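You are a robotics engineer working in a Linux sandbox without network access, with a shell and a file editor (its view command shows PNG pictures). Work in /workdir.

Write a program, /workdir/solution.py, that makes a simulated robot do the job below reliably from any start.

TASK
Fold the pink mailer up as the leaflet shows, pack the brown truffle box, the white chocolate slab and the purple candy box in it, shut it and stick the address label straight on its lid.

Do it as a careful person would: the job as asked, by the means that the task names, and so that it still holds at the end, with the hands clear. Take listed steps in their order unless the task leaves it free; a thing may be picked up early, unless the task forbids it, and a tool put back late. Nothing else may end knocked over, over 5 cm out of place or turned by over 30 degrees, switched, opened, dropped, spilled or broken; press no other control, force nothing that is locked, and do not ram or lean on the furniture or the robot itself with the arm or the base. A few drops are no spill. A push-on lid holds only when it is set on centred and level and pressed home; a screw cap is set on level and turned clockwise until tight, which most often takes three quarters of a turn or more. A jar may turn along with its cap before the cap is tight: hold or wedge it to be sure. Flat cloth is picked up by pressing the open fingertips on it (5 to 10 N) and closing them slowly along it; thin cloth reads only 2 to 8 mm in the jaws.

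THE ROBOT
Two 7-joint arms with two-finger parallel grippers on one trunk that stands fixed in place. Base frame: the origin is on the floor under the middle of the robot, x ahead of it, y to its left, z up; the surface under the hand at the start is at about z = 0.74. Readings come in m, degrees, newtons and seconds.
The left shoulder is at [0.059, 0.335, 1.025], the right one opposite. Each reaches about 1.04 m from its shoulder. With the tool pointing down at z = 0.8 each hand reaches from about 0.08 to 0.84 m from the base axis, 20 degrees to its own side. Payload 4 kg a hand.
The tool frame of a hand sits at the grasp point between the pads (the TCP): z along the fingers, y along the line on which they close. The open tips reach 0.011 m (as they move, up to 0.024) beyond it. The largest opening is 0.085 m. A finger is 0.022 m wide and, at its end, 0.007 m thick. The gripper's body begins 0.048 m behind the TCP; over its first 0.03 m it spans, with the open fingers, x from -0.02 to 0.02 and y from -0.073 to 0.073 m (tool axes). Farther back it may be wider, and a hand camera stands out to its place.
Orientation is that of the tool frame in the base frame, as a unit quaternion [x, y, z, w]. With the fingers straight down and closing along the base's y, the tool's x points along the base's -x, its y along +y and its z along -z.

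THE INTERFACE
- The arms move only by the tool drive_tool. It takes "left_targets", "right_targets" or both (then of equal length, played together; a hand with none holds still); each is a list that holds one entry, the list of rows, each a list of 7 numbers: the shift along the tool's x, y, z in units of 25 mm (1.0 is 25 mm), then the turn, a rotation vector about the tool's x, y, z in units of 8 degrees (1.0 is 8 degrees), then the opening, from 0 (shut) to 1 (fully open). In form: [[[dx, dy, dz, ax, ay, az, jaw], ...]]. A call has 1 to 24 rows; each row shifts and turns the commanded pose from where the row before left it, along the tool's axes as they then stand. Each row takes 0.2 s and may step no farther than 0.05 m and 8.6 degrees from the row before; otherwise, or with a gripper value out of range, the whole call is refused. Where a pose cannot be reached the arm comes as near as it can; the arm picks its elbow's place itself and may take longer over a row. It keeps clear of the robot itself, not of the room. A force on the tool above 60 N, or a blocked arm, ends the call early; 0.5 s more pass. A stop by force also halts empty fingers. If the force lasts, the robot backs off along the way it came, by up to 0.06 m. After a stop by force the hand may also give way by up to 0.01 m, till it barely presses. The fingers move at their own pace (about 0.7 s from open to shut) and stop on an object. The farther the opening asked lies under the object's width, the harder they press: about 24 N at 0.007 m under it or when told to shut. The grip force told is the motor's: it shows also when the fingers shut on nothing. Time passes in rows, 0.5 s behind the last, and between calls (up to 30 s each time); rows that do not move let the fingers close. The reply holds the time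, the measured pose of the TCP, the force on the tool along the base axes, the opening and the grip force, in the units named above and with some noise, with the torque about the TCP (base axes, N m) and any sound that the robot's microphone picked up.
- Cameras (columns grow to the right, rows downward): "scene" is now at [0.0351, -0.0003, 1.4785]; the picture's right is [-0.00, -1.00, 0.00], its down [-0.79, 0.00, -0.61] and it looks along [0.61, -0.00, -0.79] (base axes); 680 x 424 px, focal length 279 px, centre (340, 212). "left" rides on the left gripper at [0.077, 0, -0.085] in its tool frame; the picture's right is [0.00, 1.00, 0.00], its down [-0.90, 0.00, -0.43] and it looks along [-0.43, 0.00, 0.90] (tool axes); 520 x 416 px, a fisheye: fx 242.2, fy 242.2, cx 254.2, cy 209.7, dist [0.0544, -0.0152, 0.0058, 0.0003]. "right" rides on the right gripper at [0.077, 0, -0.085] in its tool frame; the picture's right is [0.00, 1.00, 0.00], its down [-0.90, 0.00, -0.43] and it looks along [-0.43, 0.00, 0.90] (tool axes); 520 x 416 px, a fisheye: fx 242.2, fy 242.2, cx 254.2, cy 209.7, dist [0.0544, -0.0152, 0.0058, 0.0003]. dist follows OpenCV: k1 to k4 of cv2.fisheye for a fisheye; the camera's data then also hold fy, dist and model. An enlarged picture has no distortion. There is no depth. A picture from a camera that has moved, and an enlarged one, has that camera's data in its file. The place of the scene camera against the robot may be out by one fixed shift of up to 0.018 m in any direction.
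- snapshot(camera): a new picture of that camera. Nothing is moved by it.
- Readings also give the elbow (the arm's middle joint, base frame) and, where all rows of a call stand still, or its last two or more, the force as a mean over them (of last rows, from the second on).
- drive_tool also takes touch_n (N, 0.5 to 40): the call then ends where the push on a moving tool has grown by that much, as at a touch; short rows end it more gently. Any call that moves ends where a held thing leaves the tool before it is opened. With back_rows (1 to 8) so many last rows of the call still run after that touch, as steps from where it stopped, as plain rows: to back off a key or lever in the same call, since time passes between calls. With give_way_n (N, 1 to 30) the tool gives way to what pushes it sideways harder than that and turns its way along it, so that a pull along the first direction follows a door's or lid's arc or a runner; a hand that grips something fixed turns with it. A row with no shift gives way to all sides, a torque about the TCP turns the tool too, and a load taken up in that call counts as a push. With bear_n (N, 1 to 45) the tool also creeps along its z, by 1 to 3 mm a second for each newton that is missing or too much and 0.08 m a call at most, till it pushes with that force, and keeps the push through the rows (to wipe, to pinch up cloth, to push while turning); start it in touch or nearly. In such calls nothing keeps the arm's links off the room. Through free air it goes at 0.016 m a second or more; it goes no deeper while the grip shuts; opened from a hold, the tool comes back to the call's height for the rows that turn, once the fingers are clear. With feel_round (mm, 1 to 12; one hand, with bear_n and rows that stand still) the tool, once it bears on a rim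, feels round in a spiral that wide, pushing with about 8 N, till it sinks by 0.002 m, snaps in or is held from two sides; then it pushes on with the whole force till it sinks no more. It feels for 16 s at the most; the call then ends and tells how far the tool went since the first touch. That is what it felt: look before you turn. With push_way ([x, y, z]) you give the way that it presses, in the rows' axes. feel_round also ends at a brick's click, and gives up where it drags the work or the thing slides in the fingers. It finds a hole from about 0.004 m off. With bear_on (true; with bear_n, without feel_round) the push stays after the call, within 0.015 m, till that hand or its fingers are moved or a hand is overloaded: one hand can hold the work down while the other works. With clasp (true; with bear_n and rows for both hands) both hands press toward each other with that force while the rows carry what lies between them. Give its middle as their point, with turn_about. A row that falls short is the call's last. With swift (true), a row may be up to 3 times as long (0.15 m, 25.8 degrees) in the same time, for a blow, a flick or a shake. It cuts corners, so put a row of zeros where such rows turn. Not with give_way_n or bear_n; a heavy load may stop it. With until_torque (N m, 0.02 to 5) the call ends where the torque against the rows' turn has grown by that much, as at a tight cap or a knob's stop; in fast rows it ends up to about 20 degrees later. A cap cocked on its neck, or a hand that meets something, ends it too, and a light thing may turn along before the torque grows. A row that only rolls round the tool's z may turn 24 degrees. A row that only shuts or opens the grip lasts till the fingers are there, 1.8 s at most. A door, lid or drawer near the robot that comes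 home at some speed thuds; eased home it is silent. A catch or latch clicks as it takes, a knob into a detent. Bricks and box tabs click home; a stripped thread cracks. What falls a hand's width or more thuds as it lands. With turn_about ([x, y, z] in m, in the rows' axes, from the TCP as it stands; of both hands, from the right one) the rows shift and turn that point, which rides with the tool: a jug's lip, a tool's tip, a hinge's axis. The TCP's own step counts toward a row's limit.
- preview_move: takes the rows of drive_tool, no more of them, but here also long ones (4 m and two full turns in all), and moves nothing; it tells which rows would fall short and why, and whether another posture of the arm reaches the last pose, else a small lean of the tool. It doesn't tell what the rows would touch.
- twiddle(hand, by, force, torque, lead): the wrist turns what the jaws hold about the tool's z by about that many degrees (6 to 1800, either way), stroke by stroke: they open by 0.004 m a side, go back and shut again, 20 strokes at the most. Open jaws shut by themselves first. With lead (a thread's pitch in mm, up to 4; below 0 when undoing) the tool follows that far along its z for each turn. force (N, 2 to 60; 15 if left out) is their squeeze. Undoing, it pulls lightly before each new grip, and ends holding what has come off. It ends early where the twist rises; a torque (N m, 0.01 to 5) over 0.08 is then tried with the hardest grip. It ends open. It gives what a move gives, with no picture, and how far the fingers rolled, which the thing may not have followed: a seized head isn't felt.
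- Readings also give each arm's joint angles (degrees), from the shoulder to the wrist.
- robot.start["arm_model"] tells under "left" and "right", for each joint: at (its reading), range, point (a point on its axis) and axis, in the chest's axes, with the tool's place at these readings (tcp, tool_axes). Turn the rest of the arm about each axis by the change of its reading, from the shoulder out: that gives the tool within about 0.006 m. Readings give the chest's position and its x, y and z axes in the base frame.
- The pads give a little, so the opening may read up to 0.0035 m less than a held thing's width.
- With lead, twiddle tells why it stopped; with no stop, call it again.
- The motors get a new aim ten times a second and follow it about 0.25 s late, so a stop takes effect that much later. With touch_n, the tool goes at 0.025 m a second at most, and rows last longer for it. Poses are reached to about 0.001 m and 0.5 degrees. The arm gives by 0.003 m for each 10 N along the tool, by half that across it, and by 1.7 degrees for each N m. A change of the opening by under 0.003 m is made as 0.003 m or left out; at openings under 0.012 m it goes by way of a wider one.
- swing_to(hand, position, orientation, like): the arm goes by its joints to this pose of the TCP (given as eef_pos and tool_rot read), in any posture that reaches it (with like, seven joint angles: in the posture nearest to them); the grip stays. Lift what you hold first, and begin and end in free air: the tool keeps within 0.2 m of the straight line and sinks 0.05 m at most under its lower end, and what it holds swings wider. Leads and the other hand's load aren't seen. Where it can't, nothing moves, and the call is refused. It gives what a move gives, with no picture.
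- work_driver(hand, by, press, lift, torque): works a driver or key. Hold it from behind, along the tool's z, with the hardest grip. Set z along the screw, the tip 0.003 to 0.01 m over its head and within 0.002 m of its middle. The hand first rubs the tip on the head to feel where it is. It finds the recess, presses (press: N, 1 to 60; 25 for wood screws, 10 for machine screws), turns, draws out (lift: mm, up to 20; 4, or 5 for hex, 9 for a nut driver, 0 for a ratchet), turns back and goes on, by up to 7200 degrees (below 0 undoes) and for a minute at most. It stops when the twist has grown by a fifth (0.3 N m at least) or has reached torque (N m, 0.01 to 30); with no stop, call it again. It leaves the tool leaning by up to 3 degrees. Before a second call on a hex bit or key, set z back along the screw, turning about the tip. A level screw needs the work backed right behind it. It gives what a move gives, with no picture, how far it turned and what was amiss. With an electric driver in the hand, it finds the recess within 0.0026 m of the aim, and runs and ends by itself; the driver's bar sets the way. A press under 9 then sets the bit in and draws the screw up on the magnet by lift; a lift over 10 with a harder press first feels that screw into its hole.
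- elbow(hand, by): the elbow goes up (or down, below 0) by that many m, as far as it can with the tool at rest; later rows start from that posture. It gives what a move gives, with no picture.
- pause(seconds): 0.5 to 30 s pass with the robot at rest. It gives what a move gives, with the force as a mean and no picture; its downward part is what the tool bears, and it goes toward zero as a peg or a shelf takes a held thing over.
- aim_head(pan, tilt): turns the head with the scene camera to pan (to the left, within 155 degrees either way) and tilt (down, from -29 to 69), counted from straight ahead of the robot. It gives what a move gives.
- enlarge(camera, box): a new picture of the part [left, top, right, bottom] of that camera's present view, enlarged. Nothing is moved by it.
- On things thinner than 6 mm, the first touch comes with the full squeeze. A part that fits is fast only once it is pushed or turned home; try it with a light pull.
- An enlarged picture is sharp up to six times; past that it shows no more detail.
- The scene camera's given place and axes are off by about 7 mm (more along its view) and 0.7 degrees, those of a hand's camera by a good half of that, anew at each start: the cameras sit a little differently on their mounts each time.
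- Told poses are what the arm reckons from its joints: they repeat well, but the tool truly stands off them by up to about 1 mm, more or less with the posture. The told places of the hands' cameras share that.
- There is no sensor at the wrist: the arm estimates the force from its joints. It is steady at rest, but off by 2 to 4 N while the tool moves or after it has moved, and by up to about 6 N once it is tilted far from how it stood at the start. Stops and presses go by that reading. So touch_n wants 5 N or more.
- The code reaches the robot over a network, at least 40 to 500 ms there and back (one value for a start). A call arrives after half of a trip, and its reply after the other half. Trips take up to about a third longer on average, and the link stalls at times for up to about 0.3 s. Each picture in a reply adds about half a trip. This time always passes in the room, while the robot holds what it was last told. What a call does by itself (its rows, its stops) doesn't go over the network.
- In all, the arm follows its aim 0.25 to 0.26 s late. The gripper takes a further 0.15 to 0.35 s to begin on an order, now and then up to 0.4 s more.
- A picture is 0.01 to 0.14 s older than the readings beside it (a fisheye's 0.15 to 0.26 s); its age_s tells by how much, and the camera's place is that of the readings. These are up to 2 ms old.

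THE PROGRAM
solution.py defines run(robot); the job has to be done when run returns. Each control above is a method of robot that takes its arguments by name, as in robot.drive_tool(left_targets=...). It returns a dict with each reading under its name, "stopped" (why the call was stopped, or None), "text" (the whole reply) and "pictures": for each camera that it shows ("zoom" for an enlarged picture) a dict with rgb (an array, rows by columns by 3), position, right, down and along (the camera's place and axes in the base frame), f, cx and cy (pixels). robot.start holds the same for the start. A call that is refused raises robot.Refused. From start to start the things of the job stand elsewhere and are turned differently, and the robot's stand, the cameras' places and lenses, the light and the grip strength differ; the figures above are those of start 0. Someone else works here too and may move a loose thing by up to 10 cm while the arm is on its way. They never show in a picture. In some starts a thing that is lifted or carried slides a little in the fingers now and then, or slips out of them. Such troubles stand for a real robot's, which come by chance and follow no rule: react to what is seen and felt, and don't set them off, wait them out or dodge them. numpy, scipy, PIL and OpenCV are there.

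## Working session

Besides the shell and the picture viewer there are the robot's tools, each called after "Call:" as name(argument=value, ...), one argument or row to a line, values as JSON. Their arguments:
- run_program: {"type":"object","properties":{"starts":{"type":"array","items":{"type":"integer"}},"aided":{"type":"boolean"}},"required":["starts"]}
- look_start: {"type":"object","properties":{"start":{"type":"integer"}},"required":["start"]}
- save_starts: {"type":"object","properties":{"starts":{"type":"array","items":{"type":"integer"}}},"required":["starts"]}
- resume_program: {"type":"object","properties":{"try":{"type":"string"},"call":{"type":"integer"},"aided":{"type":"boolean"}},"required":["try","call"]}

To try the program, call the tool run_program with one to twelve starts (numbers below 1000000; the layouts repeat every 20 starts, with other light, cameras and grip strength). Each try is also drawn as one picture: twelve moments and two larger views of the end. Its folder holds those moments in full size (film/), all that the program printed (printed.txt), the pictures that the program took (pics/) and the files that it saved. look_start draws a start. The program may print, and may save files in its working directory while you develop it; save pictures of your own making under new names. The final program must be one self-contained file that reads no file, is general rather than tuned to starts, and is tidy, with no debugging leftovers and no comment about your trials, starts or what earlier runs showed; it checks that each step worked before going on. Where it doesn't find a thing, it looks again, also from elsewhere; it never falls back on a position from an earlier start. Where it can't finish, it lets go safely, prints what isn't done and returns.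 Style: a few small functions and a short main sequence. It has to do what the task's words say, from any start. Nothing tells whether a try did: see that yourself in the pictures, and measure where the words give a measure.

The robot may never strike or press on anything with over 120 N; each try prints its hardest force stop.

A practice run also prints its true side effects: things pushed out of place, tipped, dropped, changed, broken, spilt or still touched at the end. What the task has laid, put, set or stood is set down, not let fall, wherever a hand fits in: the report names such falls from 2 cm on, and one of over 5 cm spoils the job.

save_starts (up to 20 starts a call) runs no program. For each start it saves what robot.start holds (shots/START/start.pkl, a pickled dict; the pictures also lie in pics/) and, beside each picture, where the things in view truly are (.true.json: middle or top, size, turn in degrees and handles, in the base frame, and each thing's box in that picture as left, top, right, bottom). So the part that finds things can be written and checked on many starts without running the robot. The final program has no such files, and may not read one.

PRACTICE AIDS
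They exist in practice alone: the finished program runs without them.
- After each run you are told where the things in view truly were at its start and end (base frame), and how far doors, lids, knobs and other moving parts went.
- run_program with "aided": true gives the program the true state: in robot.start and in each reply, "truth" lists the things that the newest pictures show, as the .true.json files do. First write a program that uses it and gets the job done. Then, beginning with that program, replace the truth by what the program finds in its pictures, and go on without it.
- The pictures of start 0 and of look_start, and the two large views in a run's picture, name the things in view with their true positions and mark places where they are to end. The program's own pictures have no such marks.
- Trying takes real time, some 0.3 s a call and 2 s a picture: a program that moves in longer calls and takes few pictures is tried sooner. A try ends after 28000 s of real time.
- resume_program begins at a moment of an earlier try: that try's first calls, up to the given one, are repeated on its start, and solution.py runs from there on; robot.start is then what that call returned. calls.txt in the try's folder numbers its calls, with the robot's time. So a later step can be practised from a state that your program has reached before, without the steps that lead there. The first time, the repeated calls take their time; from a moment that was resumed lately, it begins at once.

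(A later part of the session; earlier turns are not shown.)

```bash
cd /workdir; cat dev/dbg.py; cat mk.sh; wc -l src/*
```

```text
# ---------------- development helpers (truth) ----------------
import pickle, time, traceback
ZB=0.748; RESUME=None; FALLBACK=True
_Arms,_Scene=Arms,Scene
def _proj(c,P):
    d=np.asarray(P,float)-c['position']; z=d@c['along']
    return np.stack([c['cx']+c['f']*(d@c['right'])/z,c['cy']+c['f']*(d@c['down'])/z],-1)
def _key(n): return ''.join(w[0] for w in n.split()[2:]).upper()
class Arms(_Arms):
    def __init__(s,robot):
        s.T={}; s.now={}; s.fake=type(robot).__name__=='Fake'; s.ang={}; s.scene=None; s.calls=0; s.tr(robot.start); super().__init__(robot)
        if RESUME and not s.fake:
            for h,(p,q,w) in RESUME['aim'].items(): s.aim[h]=(vec(*p),Rotation.from_quat(q).as_matrix(),w)
    @property
    def box(s): return s.scene.places.get(MAILER,HOME)
    def force(s,h): return vec(*s.read[h+'_contact_force'])
    def holds(s,h,t): return s.fake or super().holds(h,t)
    def move(s,ways,step=0.04,carrying=False,**o):
        r=super().move(ways,step,carrying,**o)
        if s.fake and o.get('touch_n')==7: s.read['left_eef_pos']=s.robot.lift(ZB+CARD-s.tip('left')[2]); s.aim['left']=(s.tip('left'),*s.aim['left'][1:]); return False
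        return r
    def note(s,r):
        super().note(r); s.tr(r); s.calls+=1
        if s.fake: return r
        st=dict(clock=round(r['clock'],1),aim={h:(p.round(5).tolist(),Rotation.from_matrix(R).as_quat().round(6).tolist(),float(w)) for h,(p,R,w) in s.aim.items()})
        if s.scene: st.update(places={n:(f.origin.round(5).tolist(),float(f.yaw)) for n,f in s.scene.places.items()},board=s.scene.board.origin.tolist(),folds=dict(s.scene.folds),mounts={h:m.tolist() for h,m in s.scene.mounts.items()})
        open('aims.txt','a').write(repr(st)+'\n')
        open('joints.txt','a').write('%.1f %s %s\n'%(r['clock'],np.round(r['left_joint angles']).astype(int).tolist(),np.round(r['right_joint angles']).astype(int).tolist()))
        notes=[l for l in r['text'].split('\n') if l and not l.startswith(('stops so far','clock','left_','right_','chest','head','left joints','right joints'))]
        if notes and not r.get('pictures'): s.out('NOTE t%.0f'%r['clock'],' | '.join(notes)[:200].replace('; the commanded pose is now the measured one',''), *[np.round(s.read[h+'_joint angles']).tolist() for h in HANDS if h+' hand out' in r['text']])
        return r
    def out(s,*a):
        a=[np.round(x,1) if isinstance(x,np.ndarray) else round(x,2) if isinstance(x,float) else x for x in a]
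        if s.fake: print(*a)
        else: print(*a,file=open('log.txt','a'))
    def tr(s,r):
        s.now={t['name']:t for t in r.get('truth',[])}; s.T.update(s.now)
    def tbox(s): m=s.T[MAILER]; return Frame((*m['centre'][:2],ZB),s.box.yaw+wrap(m['yaw']+90-s.box.yaw))
    def see(s,at=(0.03,0,0.05),r=0.2):
        if s.fake: return
        P=s.box.point(*at); c=s.robot.start['pictures']['scene'] if 'scene' in s.robot.start.get('pictures',{}) else s.robot.snapshot(camera='scene')['pictures']['scene']
        u=_proj(c,P); k=r*c['f']/((P-c['position'])@c['along'])
        s.tr(s.robot.enlarge(camera='scene',box=[int(u[0]-k),int(u[1]-k*.7),int(u[0]+k),int(u[1]+k*.7)]))
    def ignore(s,n):
        if s.fake: s.robot.off.add(n)
    def placed(s,n,y):
        if s.fake: s.scene.places[n]=Frame(s.box.point(ITEM_X,y,CARD),s.box.yaw)
    def items(s):
        if s.fake or MAILER not in s.T: return
        F=s.tbox(); s.out('items',[(n.split()[1],*np.round(F.local(s.T[n]['centre'])*1000).astype(int).tolist(),round(wrap(s.T[n]['yaw']-F.yaw,180)),s.T[n].get('tilt')) for n in ITEMS if n in s.T])
    def label(s,tag,F):
        if s.fake or LABEL not in s.T: return
        t=s.T[LABEL]; s.out('  label',tag,'t%.0f'%s.read['clock'],F.local(t['centre'])*1000,'yaw',float(wrap(t['yaw']+90-F.yaw)),'tilt',t.get('tilt'),LABEL in s.now,'R',F.local(s.tip('right'))*1000,np.round(s.force('right')),'w%.1f'%(s.width('right')*1000),'L',np.round(s.force('left')))
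    def log(s,tag,hands=HANDS):
        o=['%-8s'%tag,'t%.0f'%s.read['clock']]
        for h in hands:
            if np.linalg.norm(s.tip(h)-s.box.origin)<0.3: o+=[h[0],'%.0f,%.0f,%.0f'%tuple(s.box.local(s.tip(h))*1000),'F%.0f,%.0f,%.0f'%tuple(s.force(h)@s.box.R),'w%.1f'%(s.width(h)*1000)]
        m=s.now.get(MAILER)
        if m: o+=['| d%.0f,%.0f,%.0f'%tuple(s.box.local(m['centre'])*1000),'y%.0f'%wrap(m['yaw']+90-s.box.yaw),'tilt%s'%m.get('tilt')]
        o+=[_key(n)+'=%.0f'%t['now'] for n,t in sorted(s.now.items()) if 'now' in t and (abs(t['now'])>3 or 'back wall' in n)]
        s.out(*[x for x in o if x!='tilt0'])
    def expect(s,skip='',**ang):
        s.ang={**s.ang,**ang}; s.skip=skip
        if s.fake: s.robot.expect(s.box,s.ang,skip.split())
    def expect_none(s,places,shape):
        s.out('way',[(*np.round(p.origin[:2],3).tolist(),round(p.yaw)) for p in places[::max(1,len(places)-1)]])
        if s.fake: s.robot.pan={}; s.robot.slide(places,shape)
    def sweep(s,angles,hand):
        if s.fake:
            for b in angles: s.expect('TF L BW' if b>200 else '',BW=b,L=0); s.robot.check('sweep%d'%b,[hand])
            s.expect('TF L BW LLW RLW LBE RBE')
_find_board,_label_over_lid=find_board,label_over_lid
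class _NoView:
    def remount(s,m): pass
class Scene(_Scene):
    def __init__(s,arms):
        global find_board,label_over_lid
        super().__init__(arms); arms.scene=s; s.n=0; s.share=0
        if arms.fake:
            find_board=lambda v,z: Frame((*arms.T['parcel board']['centre'][:2],z),0)
            label_over_lid=lambda sc,up: Frame(sc.box.point(*LABEL_SPOT),sc.box.yaw)
        elif RESUME and 'places' in RESUME:
            s.places={n:Frame(*f) for n,f in RESUME['places'].items()}; s.board=Frame(RESUME['board'],0); s.folds=RESUME['folds']; s.mounts={h:vec(*m) for h,m in RESUME['mounts'].items()}
    def view(s,hand):
        a=s.arms
        if a.fake: a.robot.snapshot(camera=hand); s.latest=_NoView(); return s.latest
        v=super().view(hand); s.n+=1; v.tag='%02d%s'%(s.n,hand[0])
        pickle.dump(dict(pic=v.pic,T=dict(a.T),now=a.now,hand=hand,folds=dict(s.folds),mount=s.mounts[hand].copy(),board=s.board.origin,clock=a.read['clock'],
                         where=[f.name for f in traceback.extract_stack()[-7:-1]],places={n:(f.origin,f.yaw) for n,f in s.places.items()},read={k:x for k,x in a.read.items() if k not in('pictures','truth')}),open(f'view_{v.tag}.pkl','wb'))
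        return v
    def truth(s,name):
        t=s.arms.T.get(name)
        if not t: return None
        z=s.top if name in(MAILER,FEEDER) else t['centre'][2]-t['size'][2]/2; yaw=t['yaw']+90*(name not in ITEMS)
        last=s.places[name].yaw if name in s.places else 90*(name==MAILER)
        return Frame((*t['centre'][:2],z),last+wrap(yaw-last,360 if name==MAILER else 180))
    def calibrate(s,hand,views):
        if s.arms.fake: return True
        ok=super().calibrate(hand,views); t=s.truth(MAILER)
        if t: s.arms.out('  calibrated',t.local(s.box.origin)*1000,float(s.box.yaw-t.yaw))
        return ok
    def spot(s,view,name):
        a=s.arms
        if a.fake:
            if name not in s.places or name==LABEL: s.places[name]=s.truth(name)
            s.angles={k:v[0] for k,v in s.folds.items()}; return True
        before=s.places.get(name); t0=time.process_time(); ok=super().spot(view,name); t=s.truth(name); o=['  see',view.tag,name.split()[1],'%.2f'%s.share if name==MAILER else '%.3f'%s.share,'%.1fs'%(time.process_time()-t0)]
        if not ok: o+=['MISSED']
        if t:
            e=lambda f:'%.1f,%.1f,%.1f'%(*t.local(f.origin)[:2]*1000,wrap(f.yaw-t.yaw,180))
            if ok: o+=['err',e(s.places[name])]
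            if before: o+=['was',e(before)]
            if ok and name==MAILER: o+=['%s=%.0f'%(k,v) for k,v in s.angles.items() if k in('front','back','lid') and s.folds[k][1]>1]
            if name not in a.now: o+=['(stale)']
            if FALLBACK and ok and name in a.now and name!=FEEDER and np.linalg.norm(t.local(s.places[name].origin)[:2])>.007 and s.mounts['right'].any(): s.places[name]=t; o+=['FELL BACK']
        a.out(*o); return ok
#!/bin/bash
# dev build: sources + truth logging (+ extra files); "./mk.sh final" strips all of it
cd /workdir
if [ "$1" = final ]; then cat src/[a-i]_*.py | grep -v '#dev$' > solution.py; else cat src/[a-i]_*.py dev/dbg.py "$@" > solution.py; fi
python3 -c "import ast;ast.parse(open('solution.py').read())"
  217 src/a_motion.py
   56 src/b_shape.py
  164 src/c_see.py
  162 src/d_scene.py
  394 src/e_fold.py
  144 src/f_pack.py
  130 src/g_shut.py
   77 src/h_label.py
   24 src/i_main.py
 1368 total
```

```bash
cd /workdir; cat src/a_motion.py src/b_shape.py
```

```text
import re

import cv2
import numpy as np
from scipy.optimize import least_squares
from scipy.spatial.transform import Rotation

HANDS = ("left", "right")
DOWN = np.diag([-1.0, 1.0, -1.0])
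TIP = 0.024                                   # shut fingertips beyond the TCP
OPEN = 0.085
SIDE = {"left": 1, "right": -1}
POSTURE = [-10, 25, -40, 85, 15, 80, 55]      # elbow up and out, wrist far from its stops
LOWEST_ROLL = {"left": -40.0, "right": -320.0}  # each wrist rolls through one turn from here


class Failed(Exception):
    """A step did not work and cannot be mended."""


def vec(*a):
    return np.array(a, float)


def unit(deg):
    return vec(np.cos(np.radians(deg)), np.sin(np.radians(deg)), 0)


def polar(radius, deg):
    return radius * unit(deg)[:2]


def turn(axis, deg):
    return Rotation.from_rotvec(np.radians(deg) * np.asarray(axis, float)).as_matrix()


def rz(deg):
    return turn((0, 0, 1), deg)


def wrap(deg, period=360):
    return (deg + period / 2) % period - period / 2


def other(hand):
    return HANDS[hand == "left"]


def attitude(roll, lean=0.0, toward=0.0):
    """Tool pointing down, rolled about the vertical, its wrist then leant toward an azimuth."""
    return turn(unit(toward + 90), lean) @ rz(roll) @ DOWN


def split_attitude(hand, R):
    """The lean (rotation vector) and the roll of an attitude, in degrees."""
    axis = np.cross((0, 0, 1), -R[:, 2])
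    lean = axis / (np.linalg.norm(axis) + 1e-12) * np.degrees(np.arccos(np.clip(-R[2, 2], -1, 1)))
    flat = turn(lean, -1) @ R @ DOWN
    low = LOWEST_ROLL[hand]
    return lean, (np.degrees(np.arctan2(flat[1, 0], flat[0, 0])) - low) % 360 + low


def finger_reach(width):
    """How far the fingertips reach beyond the TCP at an opening."""
    return float(np.interp(width, [0, .02, .034, .05, .065, .075, .085],
                           [.024, .0238, .023, .0208, .0176, .0147, .011]))


def shoulder(hand):
    return vec(0.059, 0.335 * SIDE[hand], 1.025)


def strain(hand, wrist, near=0.29, far=0.69):
    """How far a wrist is from the span of distances to its shoulder in which the arm moves freely."""
    reach = np.linalg.norm(wrist - shoulder(hand))
    return max(near - reach, 0, reach - far)


def wrist_at(pose):
    return pose[0] - 0.334 * pose[1][:, 2]


def viewing(hand, point, roll, distance):
    """An easy pose from which a hand's camera sees a point at a distance, clear of the open fingers."""
    x, y, _ = shoulder(hand) - point
    attitudes = [attitude(roll, lean, np.degrees(np.arctan2(y, x))) for lean in sorted(range(-20, 41, 4), key=abs)]
    poses = [(point - R @ (distance * vec(-0.225, 0, 0.974) + (0.077, 0, -0.109)), R, None) for R in attitudes]
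    return min(poses, key=lambda pose: strain(hand, wrist_at(pose), 0.47, 0.68))


def parked(hand):
    return vec(0.52, 0.40 * SIDE[hand], 0.97), attitude(135 * SIDE[hand]), None


def raised(pose, by):
    return (pose[0] + (0, 0, by), *pose[1:])


def stay(pose, seconds):
    return [pose] * round(seconds / 0.2)


def jaws(width, seconds=0.8):
    """Rows in which only the fingers move."""
    return stay((None, None, width), seconds)


class Frame:
    """A level frame on the board; it turns poses given in it into base-frame poses."""

    def __init__(self, origin, yaw):
        self.origin, self.yaw, self.R = np.array(origin, float), yaw, rz(yaw)

    def point(self, *p):
        return self.origin + self.R @ vec(*p)

    def local(self, p):
        return (np.asarray(p) - self.origin) @ self.R

    def pose(self, p, R, width=None, spot=(0, 0, TIP)):
        """The pose that puts a spot of the tool (its shut tip, by default) at p."""
        R = self.R @ R
        return self.point(*p) + R @ (vec(0, 0, TIP) - spot), R, width


class Arms:
    """Moves the hands through poses (tip point, attitude, opening) and keeps the readings."""

    def __init__(self, robot):
        self.robot, self.read, self.aim, self.clicks = robot, {}, {}, 0
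        self.note(robot.pause(seconds=0.5))
        for hand in HANDS:
            self.aim[hand] = (self.tip(hand), self.rot(hand), min(OPEN, self.width(hand)))

    def note(self, reply):
        self.read.update(reply)
        self.clicks += reply["text"].count("click")
        return reply

    def rot(self, hand):
        return Rotation.from_quat(self.read[hand + "_tool_rot"]).as_matrix()

    def tip(self, hand):
        return self.read[hand + "_eef_pos"] + TIP * self.rot(hand)[:, 2]

    def width(self, hand):
        return self.read[hand + "_gripper_width"]

    def steps(self, hand, way, step, swing):
        out, (p, R, width) = [], self.aim[hand]
        for goal in way:
            p1, R1, width = (new if new is not None else old for new, old in zip(goal, (p, R, width)))
            (lean, roll), (lean1, roll1) = split_attitude(hand, R), split_attitude(hand, R1)
            angle = np.hypot(np.linalg.norm(lean1 - lean), roll1 - roll)
            n = int(np.ceil(max(np.linalg.norm(p1 - p) / step, angle / swing, 1) - 1e-6))
            for t in np.arange(1, n + 1) / n:
                out.append((p + t * (p1 - p),
                            turn(lean + t * (lean1 - lean), 1) @ rz(roll + t * (roll1 - roll)) @ DOWN, width))
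            p, R = p1, R1
        return out

    def rows(self, hand, steps):
        out = []
        for p1, R1, width in steps:
            p, R, _ = self.aim[hand]
            shift = R.T @ (p1 - TIP * R1[:, 2] - p + TIP * R[:, 2]) / 0.025
            spin = Rotation.from_matrix(R.T @ R1).as_rotvec(degrees=True) / 8
            out.append([float(x) for x in (*shift, *spin, width / OPEN)])
            self.aim[hand] = (p1, R1, width)
        return out

    def move(self, ways, step=0.04, carrying=False, **options):
        """Plays a list of poses for each hand named; tells whether they all ran to their end."""
        swing = 20 if options.get("swift") else 7.5
        plans = {hand: self.steps(hand, way, step, swing) for hand, way in ways.items()}
        count = max(map(len, plans.values()))
        plans = {hand: plan + plan[-1:] * (count - len(plan)) for hand, plan in plans.items()}
        for first in range(0, count, 24):
            targets = {hand + "_targets": [self.rows(hand, plan[first:first + 24])] for hand, plan in plans.items()}
            reply = self.note(self.robot.drive_tool(**targets, **options))
            halted = [h for h in HANDS if reply["stopped"] or h + " hand out of reach" in reply["text"]]
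            for hand in halted:
                self.aim[hand] = (self.tip(hand), self.rot(hand), self.aim[hand][2])
            if "left the tool" in (reply["stopped"] or "") and not carrying:
                row = first + int(re.search(r"row (\d+)", reply["stopped"]).group(1)) - 1
                return self.move({hand: plan[row:] for hand, plan in plans.items()}, step, **options)
            if halted:
                return False
        return True

    def go(self, hand, *way, **options):
        return self.move({hand: way}, **options)

    def fly(self, ways):
        """Quick moves through free air."""
        return self.move({hand: [*way, way[-1]] for hand, way in ways.items()}, step=0.1, swift=True)

    def park(self, hand):
        """Swings a hand aside, its arm into the posture from which all later poses can be reached."""
        p, R, _ = parked(hand)
        try:
            self.note(self.robot.swing_to(hand=hand, position=(p - TIP * R[:, 2]).tolist(),
                                          orientation=Rotation.from_matrix(R).as_quat().tolist(), like=POSTURE))
            self.aim[hand] = (self.tip(hand), self.rot(hand), self.aim[hand][2])
        except self.robot.Refused:
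            self.fly({hand: [parked(hand)]})

    def holds(self, hand, thickness):
        """Whether a hand's fingers have stopped on something this thick."""
        return -max(0.0015, 0.1 * thickness) < self.width(hand) - thickness < 0.003

    def shifted(self, hand, by, width=None):
        return self.aim[hand][0] + by, None, width

    def backed(self, hand, by, width=None):
        """The present pose, drawn back along the fingers."""
        return self.shifted(hand, -by * self.aim[hand][1][:, 2], width)


# The mailer's frame: origin under the middle of its floor, x toward the lid, y to the left.
CARD = 0.003
HALF_X, HALF_Y = 0.0565, 0.093        # hinges round the floor
WALL, BACK, LID, FLAP = 0.0625, 0.0635, 0.109, 0.056
OUTER, RIM, INNER = 0.063, 0.007, 0.061
EAR_Y, WING_Y = 0.090, 0.082
HEIGHT = 0.0668                       # of the shut mailer
DOUBLE = 0.010                        # thickness of a finished side wall
BOARD = (0.46, 0.8, 0.008)


def outline(*corners):
    """Points all along the edges of a polygon."""
    corners = np.array(corners, float)
    points = np.vstack([np.linspace(a, b, int(np.linalg.norm(b - a) / 0.006) + 1, endpoint=False)
                        for a, b in zip(corners, np.roll(corners, -1, 0))])
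    return np.c_[points, np.zeros(len(points))]


def mirrored(*half):
    return outline(*half, *[(x, -y) for x, y in half[::-1] if y])


def blank_panels():
    """Each panel's parent, its hinge's place and outward direction on that parent, and its outline."""
    panels = {"floor": (None, (0, 0), 0, mirrored((-HALF_X, HALF_Y), (HALF_X, HALF_Y))),
              "front": ("floor", (-HALF_X, 0), 180, mirrored((0, EAR_Y), (WALL, EAR_Y), (WALL, 0.01), (WALL - 0.007, 0.007), (WALL - 0.01, 0))),
              "back": ("floor", (HALF_X, 0), 0, mirrored((0, EAR_Y), (BACK, EAR_Y))),
              "lid": ("back", (BACK, 0), 0, mirrored((0, WING_Y), (LID, WING_Y))),
              "flap": ("lid", (LID, 0), 0, mirrored((0, 0.078), (0.034, 0.078), (0.049, 0.0715), (FLAP, 0.057)))}
    ear = vec((0, 0.0025), (0.051, 0.0025), (0.051, 0.044), (0.028, 0.058), (0, 0.06))
    wing = vec((0, 0.001), (0.018, 0.008), (0.035, 0.022), (0.053, 0.048), (0.053, 0.084), (0, 0.102))
    for hand, side in SIDE.items():
        panels.update({hand + " front ear": ("front", (0, -side * EAR_Y), -90 * side, outline(*ear * (1, side))),
                       hand + " back ear": ("back", (0, side * EAR_Y), 90 * side, outline(*ear * (1, -side))),
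                       hand + " wing": ("lid", (0, side * WING_Y), 90 * side, outline(*wing * (1, -side))),
                       hand + " outer": ("floor", (0, side * HALF_Y), 90 * side, mirrored((0, HALF_X), (OUTER, HALF_X))),
                       hand + " rim": (hand + " outer", (OUTER, 0), 0, mirrored((0, 0.054), (RIM, 0.054))),
                       hand + " inner": (hand + " rim", (RIM, 0), 0, mirrored((0, 0.053), (INNER, 0.0515)))})
    return panels


PANELS = blank_panels()


def faces(box, folds, eye):
    """The outlines of the panels' faces that are turned toward an eye, for angles of the creases."""
    places, out = {None: (box.point(0, 0, CARD / 2), box.R)}, []
    for name, (parent, (x, y), outward, points) in PANELS.items():
        p, R = places[parent]
        (c, s, _), (cf, sf, _) = unit(outward), unit(folds.get(name, 0))
        p, R = places[name] = p + R @ (x, y, 0), R @ vec((c * cf, -s, -c * sf), (s * cf, c, -s * sf), (sf, 0, cf))
        out.append(p + points @ R.T + R[:, 2] * np.copysign(CARD / 2, (eye - p) @ R[:, 2]))
    return out
```

```bash
cd /workdir; cat src/c_see.py src/d_scene.py
```

```text
class View:
    """A hand camera's fisheye picture, sorted by colour. A mount (m, degrees) mends the camera's told place."""

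    def __init__(self, pic, mount):
        self.pic = pic
        self.remount(mount)
        r, g, b = cv2.split(cv2.GaussianBlur(pic["rgb"].astype(np.float32), (0, 0), 0.7) + 4)
        red, blue = np.log(r / g), np.log(b / g)
        light = np.percentile(g[:240, 100:420], 80)
        self.magenta = r + b - 2 * g
        self.purple = (blue > 0.15) & (blue > 0.75 * red) & (red > 0.05) & (b > 50)
        self.teal = (red < -0.25) & (g > 50)
        self.brown = (((red > 0.35) & (blue < -0.22) & (g < 0.5 * light)) | (blue < -0.75)) & (r > 30)
        self.pink = (red + blue > 0.15) & (blue > -0.14) & (r > 45) & ~self.purple
        self.glare = (r > 250) & (blue > -0.09) & ~self.purple
        self.wood = (blue < -0.15) & (red > 0) & (g > 70) & ~self.brown
        self.dark = (g < 0.62 * light) & (blue > -0.3) & ~self.pink & ~self.purple & ~self.teal & ~self.brown
        self.black = self.dark & ~self.wood

    def remount(self, mount):
        axes = np.stack([self.pic[key] for key in ("right", "down", "along")], 1)
        self.eye, self.axes = self.pic["position"] + axes @ mount[:3], axes @ turn(mount[3:], 1)

    def bent(self, angle):
        return angle * np.polyval([*self.pic["dist"][::-1], 1], angle ** 2)

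    def pixels(self, points):
        x, y, z = np.moveaxis((points - self.eye) @ self.axes, -1, 0)
        radius = np.hypot(x, y) + 1e-12
        scale = self.bent(np.minimum(np.arctan2(radius, z), 1.6)) / radius
        return np.stack([self.pic["cx"] + self.pic["f"] * scale * x, self.pic["cy"] + self.pic["fy"] * scale * y], -1)

    def ground(self, pixel, z):
        """Where the ray of a pixel meets a height."""
        way = (np.asarray(pixel) - (self.pic["cx"], self.pic["cy"])) / (self.pic["f"], self.pic["fy"])
        angles, radius = np.linspace(0, 1.6, 400), np.linalg.norm(way) + 1e-12
        angle = np.interp(radius, self.bent(angles), angles)
        ray = self.axes @ (*way * np.sin(angle) / radius, np.cos(angle))
        return self.eye + ray * (z - self.eye[2]) / min(ray[2], -0.05)

    def drawn(self, outlines):
        """The mask that these outlines fill."""
        mask = np.zeros(self.pink.shape, np.uint8)
        for points in outlines:
            cv2.fillPoly(mask, [np.round(self.pixels(points) * 8).astype(np.int32)], 1, shift=3)
        return mask


def sample(image, pixels):
    return cv2.remap(image.astype(np.float32), np.asarray(pixels, np.float32), None, cv2.INTER_LINEAR)


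def card_edges(view, outlines, span):
    """Finds the model's silhouette in a view: the points' numbers, their normals, and where the edges are seen."""
    mask = view.drawn(outlines)
    rings = [view.pixels(points) for points in outlines]
    pixels, along = np.vstack(rings), np.vstack([np.roll(ring, -1, 0) - np.roll(ring, 1, 0) for ring in rings])
    normals = along[:, ::-1] * (1, -1) / (np.linalg.norm(along, axis=1, keepdims=True) + 1e-9)

    def across(image, offsets):
        return sample(image, pixels[:, None] + normals[:, None] * np.asarray(offsets)[:, None])
    covered = across(mask, (-5, -2.5, 2.5, 5)) > 0.5
    behind, ahead = covered[:, :2].any(1), covered[:, 2:].any(1)
    normals[ahead] *= -1
    offsets = np.arange(-span, span + 0.1, 0.5)
    step = sum(across(view.magenta, offsets - by) - across(view.magenta, offsets + by) for by in (0.75, 1.5)) / 2
    free = ~(view.pink | view.dark | view.purple | view.brown)
    fits = (across(view.pink | view.glare, offsets - 2.5) > 0.5) & (across(free, offsets + 6) > 0.5) & (across(view.pink, offsets + 3) < 0.5)
    score = step * fits * (1 - 0.3 * abs(offsets) / span)
    best = np.argmax(score, 1)
    peak = np.maximum(step - 0.7 * score.max(1, keepdims=True), 1e-9) * (abs(offsets - offsets[best, None]) <= 1.5)
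    open_to_view = (behind != ahead) & (across(~view.dark, (-4, 6)).min(1) > 0.5)
    found = np.flatnonzero((behind != ahead) & (score.max(1) > 16))
    return found, normals[found], (pixels + normals * (peak @ offsets / peak.sum(1))[:, None])[found], open_to_view.sum()


def fit_mailer(views, box, folds, mount=None):
    """Fits the mailer's place, its loose creases (angle, spread) and, if given, the camera's mount to some views.

    Gives the place, the angles and the share of the silhouette in view that agrees with them."""
    loose = [name for name, (_, spread) in folds.items() if spread]
    spreads = vec(0.005, 0.005, 2, *[folds[name][1] for name in loose], *([0.004] * 3 + [0.4] * 3) * (mount is not None))

    def model(x):
        x = x * spreads
        angles = {name: angle for name, (angle, _) in folds.items()}
        angles.update({name: angles[name] + by for name, by in zip(loose, x[3:])})
        if mount is not None:
            mount[:] = x[-6:]
            for view in views:
                view.remount(mount)
        return Frame(box.origin + (x[0], x[1], 0), box.yaw + x[2]), angles

    def misses(x):
        place, angles = model(x)
        return np.hstack([((view.pixels(np.vstack(faces(place, angles, view.eye))[found]) - seen) * normals).sum(1)
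                          for view, (found, normals, seen, _) in zip(views, edges)])

    def cost(x, scale):
        miss = misses(x) / scale
        return np.r_[miss / (1 + miss ** 2) ** 0.4, x * np.r_[[0.3] * 3, [1] * (len(x) - 3)]]
    x = np.zeros(len(spreads))
    for span in (16, 10, 5, 3, 3):
        place, angles = model(x)
        edges = [card_edges(view, faces(place, angles, view.eye), span) for view in views]
        if min(len(found) for found, *_ in edges) < 20:
            return place, angles, 0.0
        x = least_squares(cost, x, args=(max(1.0, span / 4),), max_nfev=8).x
    return *model(x), float((abs(misses(x)) < 2).sum() / max(40, sum(edge[3] for edge in edges)))


def search_mailer(view, board, folds):
    """Places at which the mailer would cover the pink of a view, the likeliest first."""
    on_board = view.drawn([board.origin + mirrored((-0.22, 0.38), (0.22, 0.38))]) > 0
    seen = cv2.morphologyEx((view.pink | view.glare & on_board).astype(np.uint8), cv2.MORPH_OPEN, np.ones((3, 3)))
    count, labels = cv2.connectedComponents(cv2.dilate(seen, np.ones((5, 5))))
    seen = (labels == np.argmax(np.bincount(labels[on_board & (seen > 0)], minlength=count))) & (seen > 0)
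    angles, shown, out = {name: angle for name, (angle, _) in folds.items()}, ~view.dark, []

    def middle(mask):
        m = cv2.moments(mask.astype(np.uint8))
        return view.ground(vec(m["m10"], m["m01"]) / max(m["m00"], 1), board.origin[2])
    for yaw in range(0, 360, 10) if seen.any() else ():
        box = Frame(middle(seen), yaw)
        for _ in range(4):
            mask = (view.drawn(faces(box, angles, view.eye)) > 0) & shown
            box = Frame(box.origin + 0.9 * (middle(seen) - middle(mask)), yaw)
        out.append(((mask & seen).sum() / (mask | seen).sum(), box))
    return [box for _, box in sorted(out, key=lambda pair: -pair[0])]


def find_block(view, mask, size, z, gap=0.009):
    """Blocks of a size, standing at height z, whose silhouettes or top faces match patches of a mask.

    Patches up to a gap apart count as one. Gives (misfit, place) pairs, the best first."""
    ways = np.array([unit(deg)[:2] for deg in range(0, 360, 15)]).T
    block = vec(*[(x, y, up) for up in (1, 0) for x in (-0.5, 0, 0.5) for y in (-0.5, 0.5)]) * size
    bridge = np.ones((int(np.clip(gap * view.pic["f"] / (view.eye[2] - z), 3, 21)),) * 2)
    _, labels, stats, _ = cv2.connectedComponentsWithStats(cv2.dilate(mask.astype(np.uint8), bridge))
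    out = []
    for label in 1 + np.argsort(-stats[1:, 4])[:5]:
        patch = np.argwhere((labels == label) & mask)[:, ::-1]
        if len(patch) < 25:
            continue
        extent, start = (patch @ ways).max(0), view.ground(patch.mean(0), z + size[2])

        def misses(x, corners):
            return (view.pixels(vec(x[0], x[1], z) + corners @ rz(x[2]).T) @ ways).max(0) - extent - np.tanh(x[3]) - 1
        fit = min((least_squares(misses, (*start[:2], yaw, 0), x_scale=(0.01, 0.01, 10, 1), args=(corners,), loss="soft_l1", max_nfev=12)
                   for yaw in (0, 60, 120) for corners in (block, block[:6])), key=lambda fit: fit.cost)
        out.append((np.sqrt(np.mean(fit.fun ** 2)) / np.ptp(patch @ ways, axis=0).mean(), Frame((*fit.x[:2], z), fit.x[2])))
    return sorted(out, key=lambda pair: pair[0])


def find_board(views, z):
    """The board's middle: wood lies just inside its outline, and bare table just outside."""
    grid = np.stack(np.meshgrid(np.arange(0.1, 1.0, 0.005), np.arange(-0.7, 0.7, 0.005), z, indexing="ij"), -1)[:, :, 0]
    wood = sum(sample(1.0 * view.wood - ~(view.wood | view.pink | view.dark), view.pixels(grid)) for view in views)
    rows, columns = (round(side / 0.01) * 2 + 1 for side in BOARD[:2])
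    band = np.pad(np.pad(np.zeros((rows - 6, columns - 6)), 3, constant_values=1), 3, constant_values=-1)
    score = cv2.filter2D(wood, -1, band, borderType=cv2.BORDER_CONSTANT)
    return Frame(grid[np.unravel_index(score.argmax(), score.shape)], 0)


MAILER, FEEDER, LABEL = "pink mailer", "label feeder", "address label"
TRUFFLES, SLAB, CANDY = "brown truffle box", "white chocolate slab", "purple candy box"
ITEMS = {TRUFFLES: (0.09, 0.04, 0.019), SLAB: (0.085, 0.04, 0.016), CANDY: (0.06, 0.042, 0.019)}
FEEDER_TOP = 0.0755

# How each block-shaped thing is told: a colour, the size of the part that has it, and that part's height over the board.
MARKS = {TRUFFLES: ("brown", ITEMS[TRUFFLES], 0), SLAB: ("teal", (0.028, 0.04, 0.016), 0), CANDY: ("purple", ITEMS[CANDY], 0),
         FEEDER: ("black", (0.12, 0.118, 0.075), 0), LABEL: ("pink", (0.0455, 0.0655, 0), FEEDER_TOP)}

# Where a hand looks from when it misses a thing: ahead of that thing's last place, out to its own side, and its roll.
VANTAGES = [(0, 0.14, 20), (0, 0.16, 170), (-0.1, 0.22, 90), (0.1, 0.26, 130)]


class Scene:
    """What the hands' cameras have shown: the board, the places of the things and the angles of the mailer's creases."""

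    def __init__(self, arms):
        self.arms, self.mounts = arms, {hand: np.zeros(6) for hand in HANDS}
        self.board, self.places = Frame((0.53, -0.03, 0.74 + BOARD[2]), 0), {}
        self.folds, self.angles, self.latest = {}, {}, None

    @property
    def box(self):
        return self.places[MAILER]

    @property
    def top(self):
        return self.board.origin[2]

    def view(self, hand):
        self.latest = View(self.arms.note(self.arms.robot.snapshot(camera=hand))["pictures"][hand], self.mounts[hand])
        return self.latest

    def aloft(self, pose):
        """A pose lifted clear of the raised lid."""
        return raised(pose, max(0, self.top + 0.26 - pose[0][2]))

    def in_box(self, point):
        return MAILER in self.places and (abs(self.box.local(point))[:2] < (HALF_X, HALF_Y)).all()

    def off_board(self, point):
        return (abs(self.board.local(point))[:2] - vec(*BOARD[:2]) / 2).max()

    def spot_mailer(self, view):
        def guesses():
            yield from [self.box] if MAILER in self.places else []
            yield from search_mailer(view, self.board, self.folds)[:3]
        for guess in guesses():
            box, angles, share = fit_mailer([view], Frame((*guess.origin[:2], self.top), guess.yaw), self.folds)
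            self.share = share  #dev
            if share > 0.5:
                self.angles = angles
                return box

    def spot_block(self, view, name):
        colour, size, up = MARKS[name]

        def best(z):
            for misfit, place in find_block(view, getattr(view, colour), size, z + up):
                self.share = misfit  #dev
                likely = np.linalg.norm(self.places[FEEDER].local(place.origin)[:2]) < 0.1 if name == LABEL else \
                    self.off_board(place.origin) < (0.15 if name in ITEMS else 0)
                if likely and misfit < (0.09 if self.in_box(place.origin) else 0.06):
                    return place
        place = best(self.top)
        if place and name in ITEMS and self.in_box(place.origin):
            return best(self.top + CARD)
        return best(self.top - BOARD[2]) if place and name in ITEMS and self.off_board(place.origin) > 0.015 else place

    def spot(self, view, name):
        """Notes where a view shows a thing; tells whether it does."""
        place = self.spot_mailer(view) if name == MAILER else self.spot_block(view, name)
        if place:
            last = self.places[name].yaw if name in self.places else 90 * (name == MAILER)
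            self.places[name] = Frame(place.origin, last + wrap(place.yaw - last, 360 if name == MAILER else 180))
        return place is not None

    def seek(self, hand, name):
        """Looks for a thing from high up and from several sides."""
        side, (x, y, z) = SIDE[hand], self.places.get(name, self.board).origin
        spread, distance = (0.2, 0.22) if name == LABEL else (1, 0.38)
        for ahead, out, roll in VANTAGES:
            target = vec(np.clip(x + spread * ahead, 0.4, 0.7), np.clip(side * y + spread * out, 0, 0.5) * side, z)
            self.arms.fly({hand: [self.aloft(self.arms.aim[hand]), viewing(hand, target, roll * side, distance)]})
            if self.spot(self.view(hand), name):
                return self.places[name]
        raise Failed(f"the {name} is not to be seen")

    def approach(self, hand, name, hover, *via):
        """Flies the hands to their poses over a thing, which one of them then finds; follows it if it has moved."""
        poses = hover(self.places[name])
        self.arms.fly({each: [*via * (each == hand), pose] for each, pose in poses.items()})
        seen = self.spot(self.view(hand), name)
        if not seen:
            self.seek(hand, name)
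        new = hover(self.places[name])
        if not seen or np.linalg.norm(new[hand][0] - poses[hand][0]) > 0.03:
            self.arms.fly({each: [self.aloft(self.arms.aim[each]), self.aloft(pose), pose] for each, pose in new.items()})
            self.spot(self.view(hand), name)
        return self.places[name]

    def feel_top(self):
        """Touches the mailer's floor, which tells the height of the board."""
        def finger(z):
            return self.box.point(0, 0, z), attitude(20), 0
        self.arms.fly({"left": [finger(0.1), finger(0.025)]})
        if self.arms.go("left", finger(-0.02), touch_n=7):
            raise Failed("the board is not to be felt")
        self.arms.out("touch", (self.arms.tip("left")[2] - CARD - 0.748) * 1000, self.arms.read["left_contact_force"])  #dev
        self.board = Frame((*self.board.origin[:2], self.arms.tip("left")[2] - CARD), 0)
        self.arms.fly({"left": [finger(0.15)]})

    def two_views(self, hand):
        """Two views of the flat mailer from opposite sides, and from different heights."""
        side = SIDE[hand]
        self.arms.fly({other(hand): [parked(other(hand))], hand: [viewing(hand, self.board.origin, 180 * side, 0.38)]})
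        wide = self.view(hand)
        self.board = find_board([wide], self.top)
        if not self.spot(wide, MAILER):
            self.seek(hand, MAILER)
        self.arms.fly({hand: [viewing(hand, self.box.point(0.06, 0, 0), 20 * side, 0.28)]})
        return [wide, self.view(hand)]

    def calibrate(self, hand, views):
        """Finds how a hand's camera sits on its mount; tells whether the views agree."""
        box, _, share = fit_mailer(views, Frame((*self.box.origin[:2], self.top), self.box.yaw), {}, self.mounts[hand])
        self.arms.out("mount", hand, self.mounts[hand] * (1000, 1000, 1000, 1, 1, 1), share)  #dev
        if share > 0.7:
            self.places[MAILER] = box
        else:
            self.mounts[hand][:] = 0
        return share > 0.7

    def survey(self):
        views = {}
        for hand in HANDS:
            self.arms.park(hand)
            views[hand] = self.view(hand)
        for hand in HANDS:
            pair = self.two_views(hand)
            if hand == "left":
                self.feel_top()
            if not (self.calibrate(hand, pair) or self.calibrate(hand, pair := self.two_views(hand))):
                raise Failed("the mailer does not show clearly")
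            views[hand].remount(self.mounts[hand])
            for name in ITEMS if hand == "left" else [FEEDER]:
                if not any(self.spot(view, name) for view in (views[hand], *pair)):
                    self.seek(hand, name)
        self.arms.fly({"right": [parked("right")]})

    def footprint(self, name):
        """Points along the edges of an item."""
        x, y, _ = vec(*ITEMS[name]) / 2
        return self.places[name].origin + mirrored((-x, y), (x, y)) @ self.places[name].R.T

    def obstacles(self):
        """Points on the things that stand about: the leaflet behind the board, the feeder and the items."""
        points = [self.board.point(BOARD[0] / 2 + 0.03, y, 0) for y in np.arange(-0.3, 0.3, 0.03)]
        points += [self.places[FEEDER].origin + (x, y, 0) for x, y, _ in mirrored((-0.063, 0.063), (0.063, 0.063))[::3]]
        return np.vstack([points, *[self.footprint(name)[::2] for name in ITEMS]])
```

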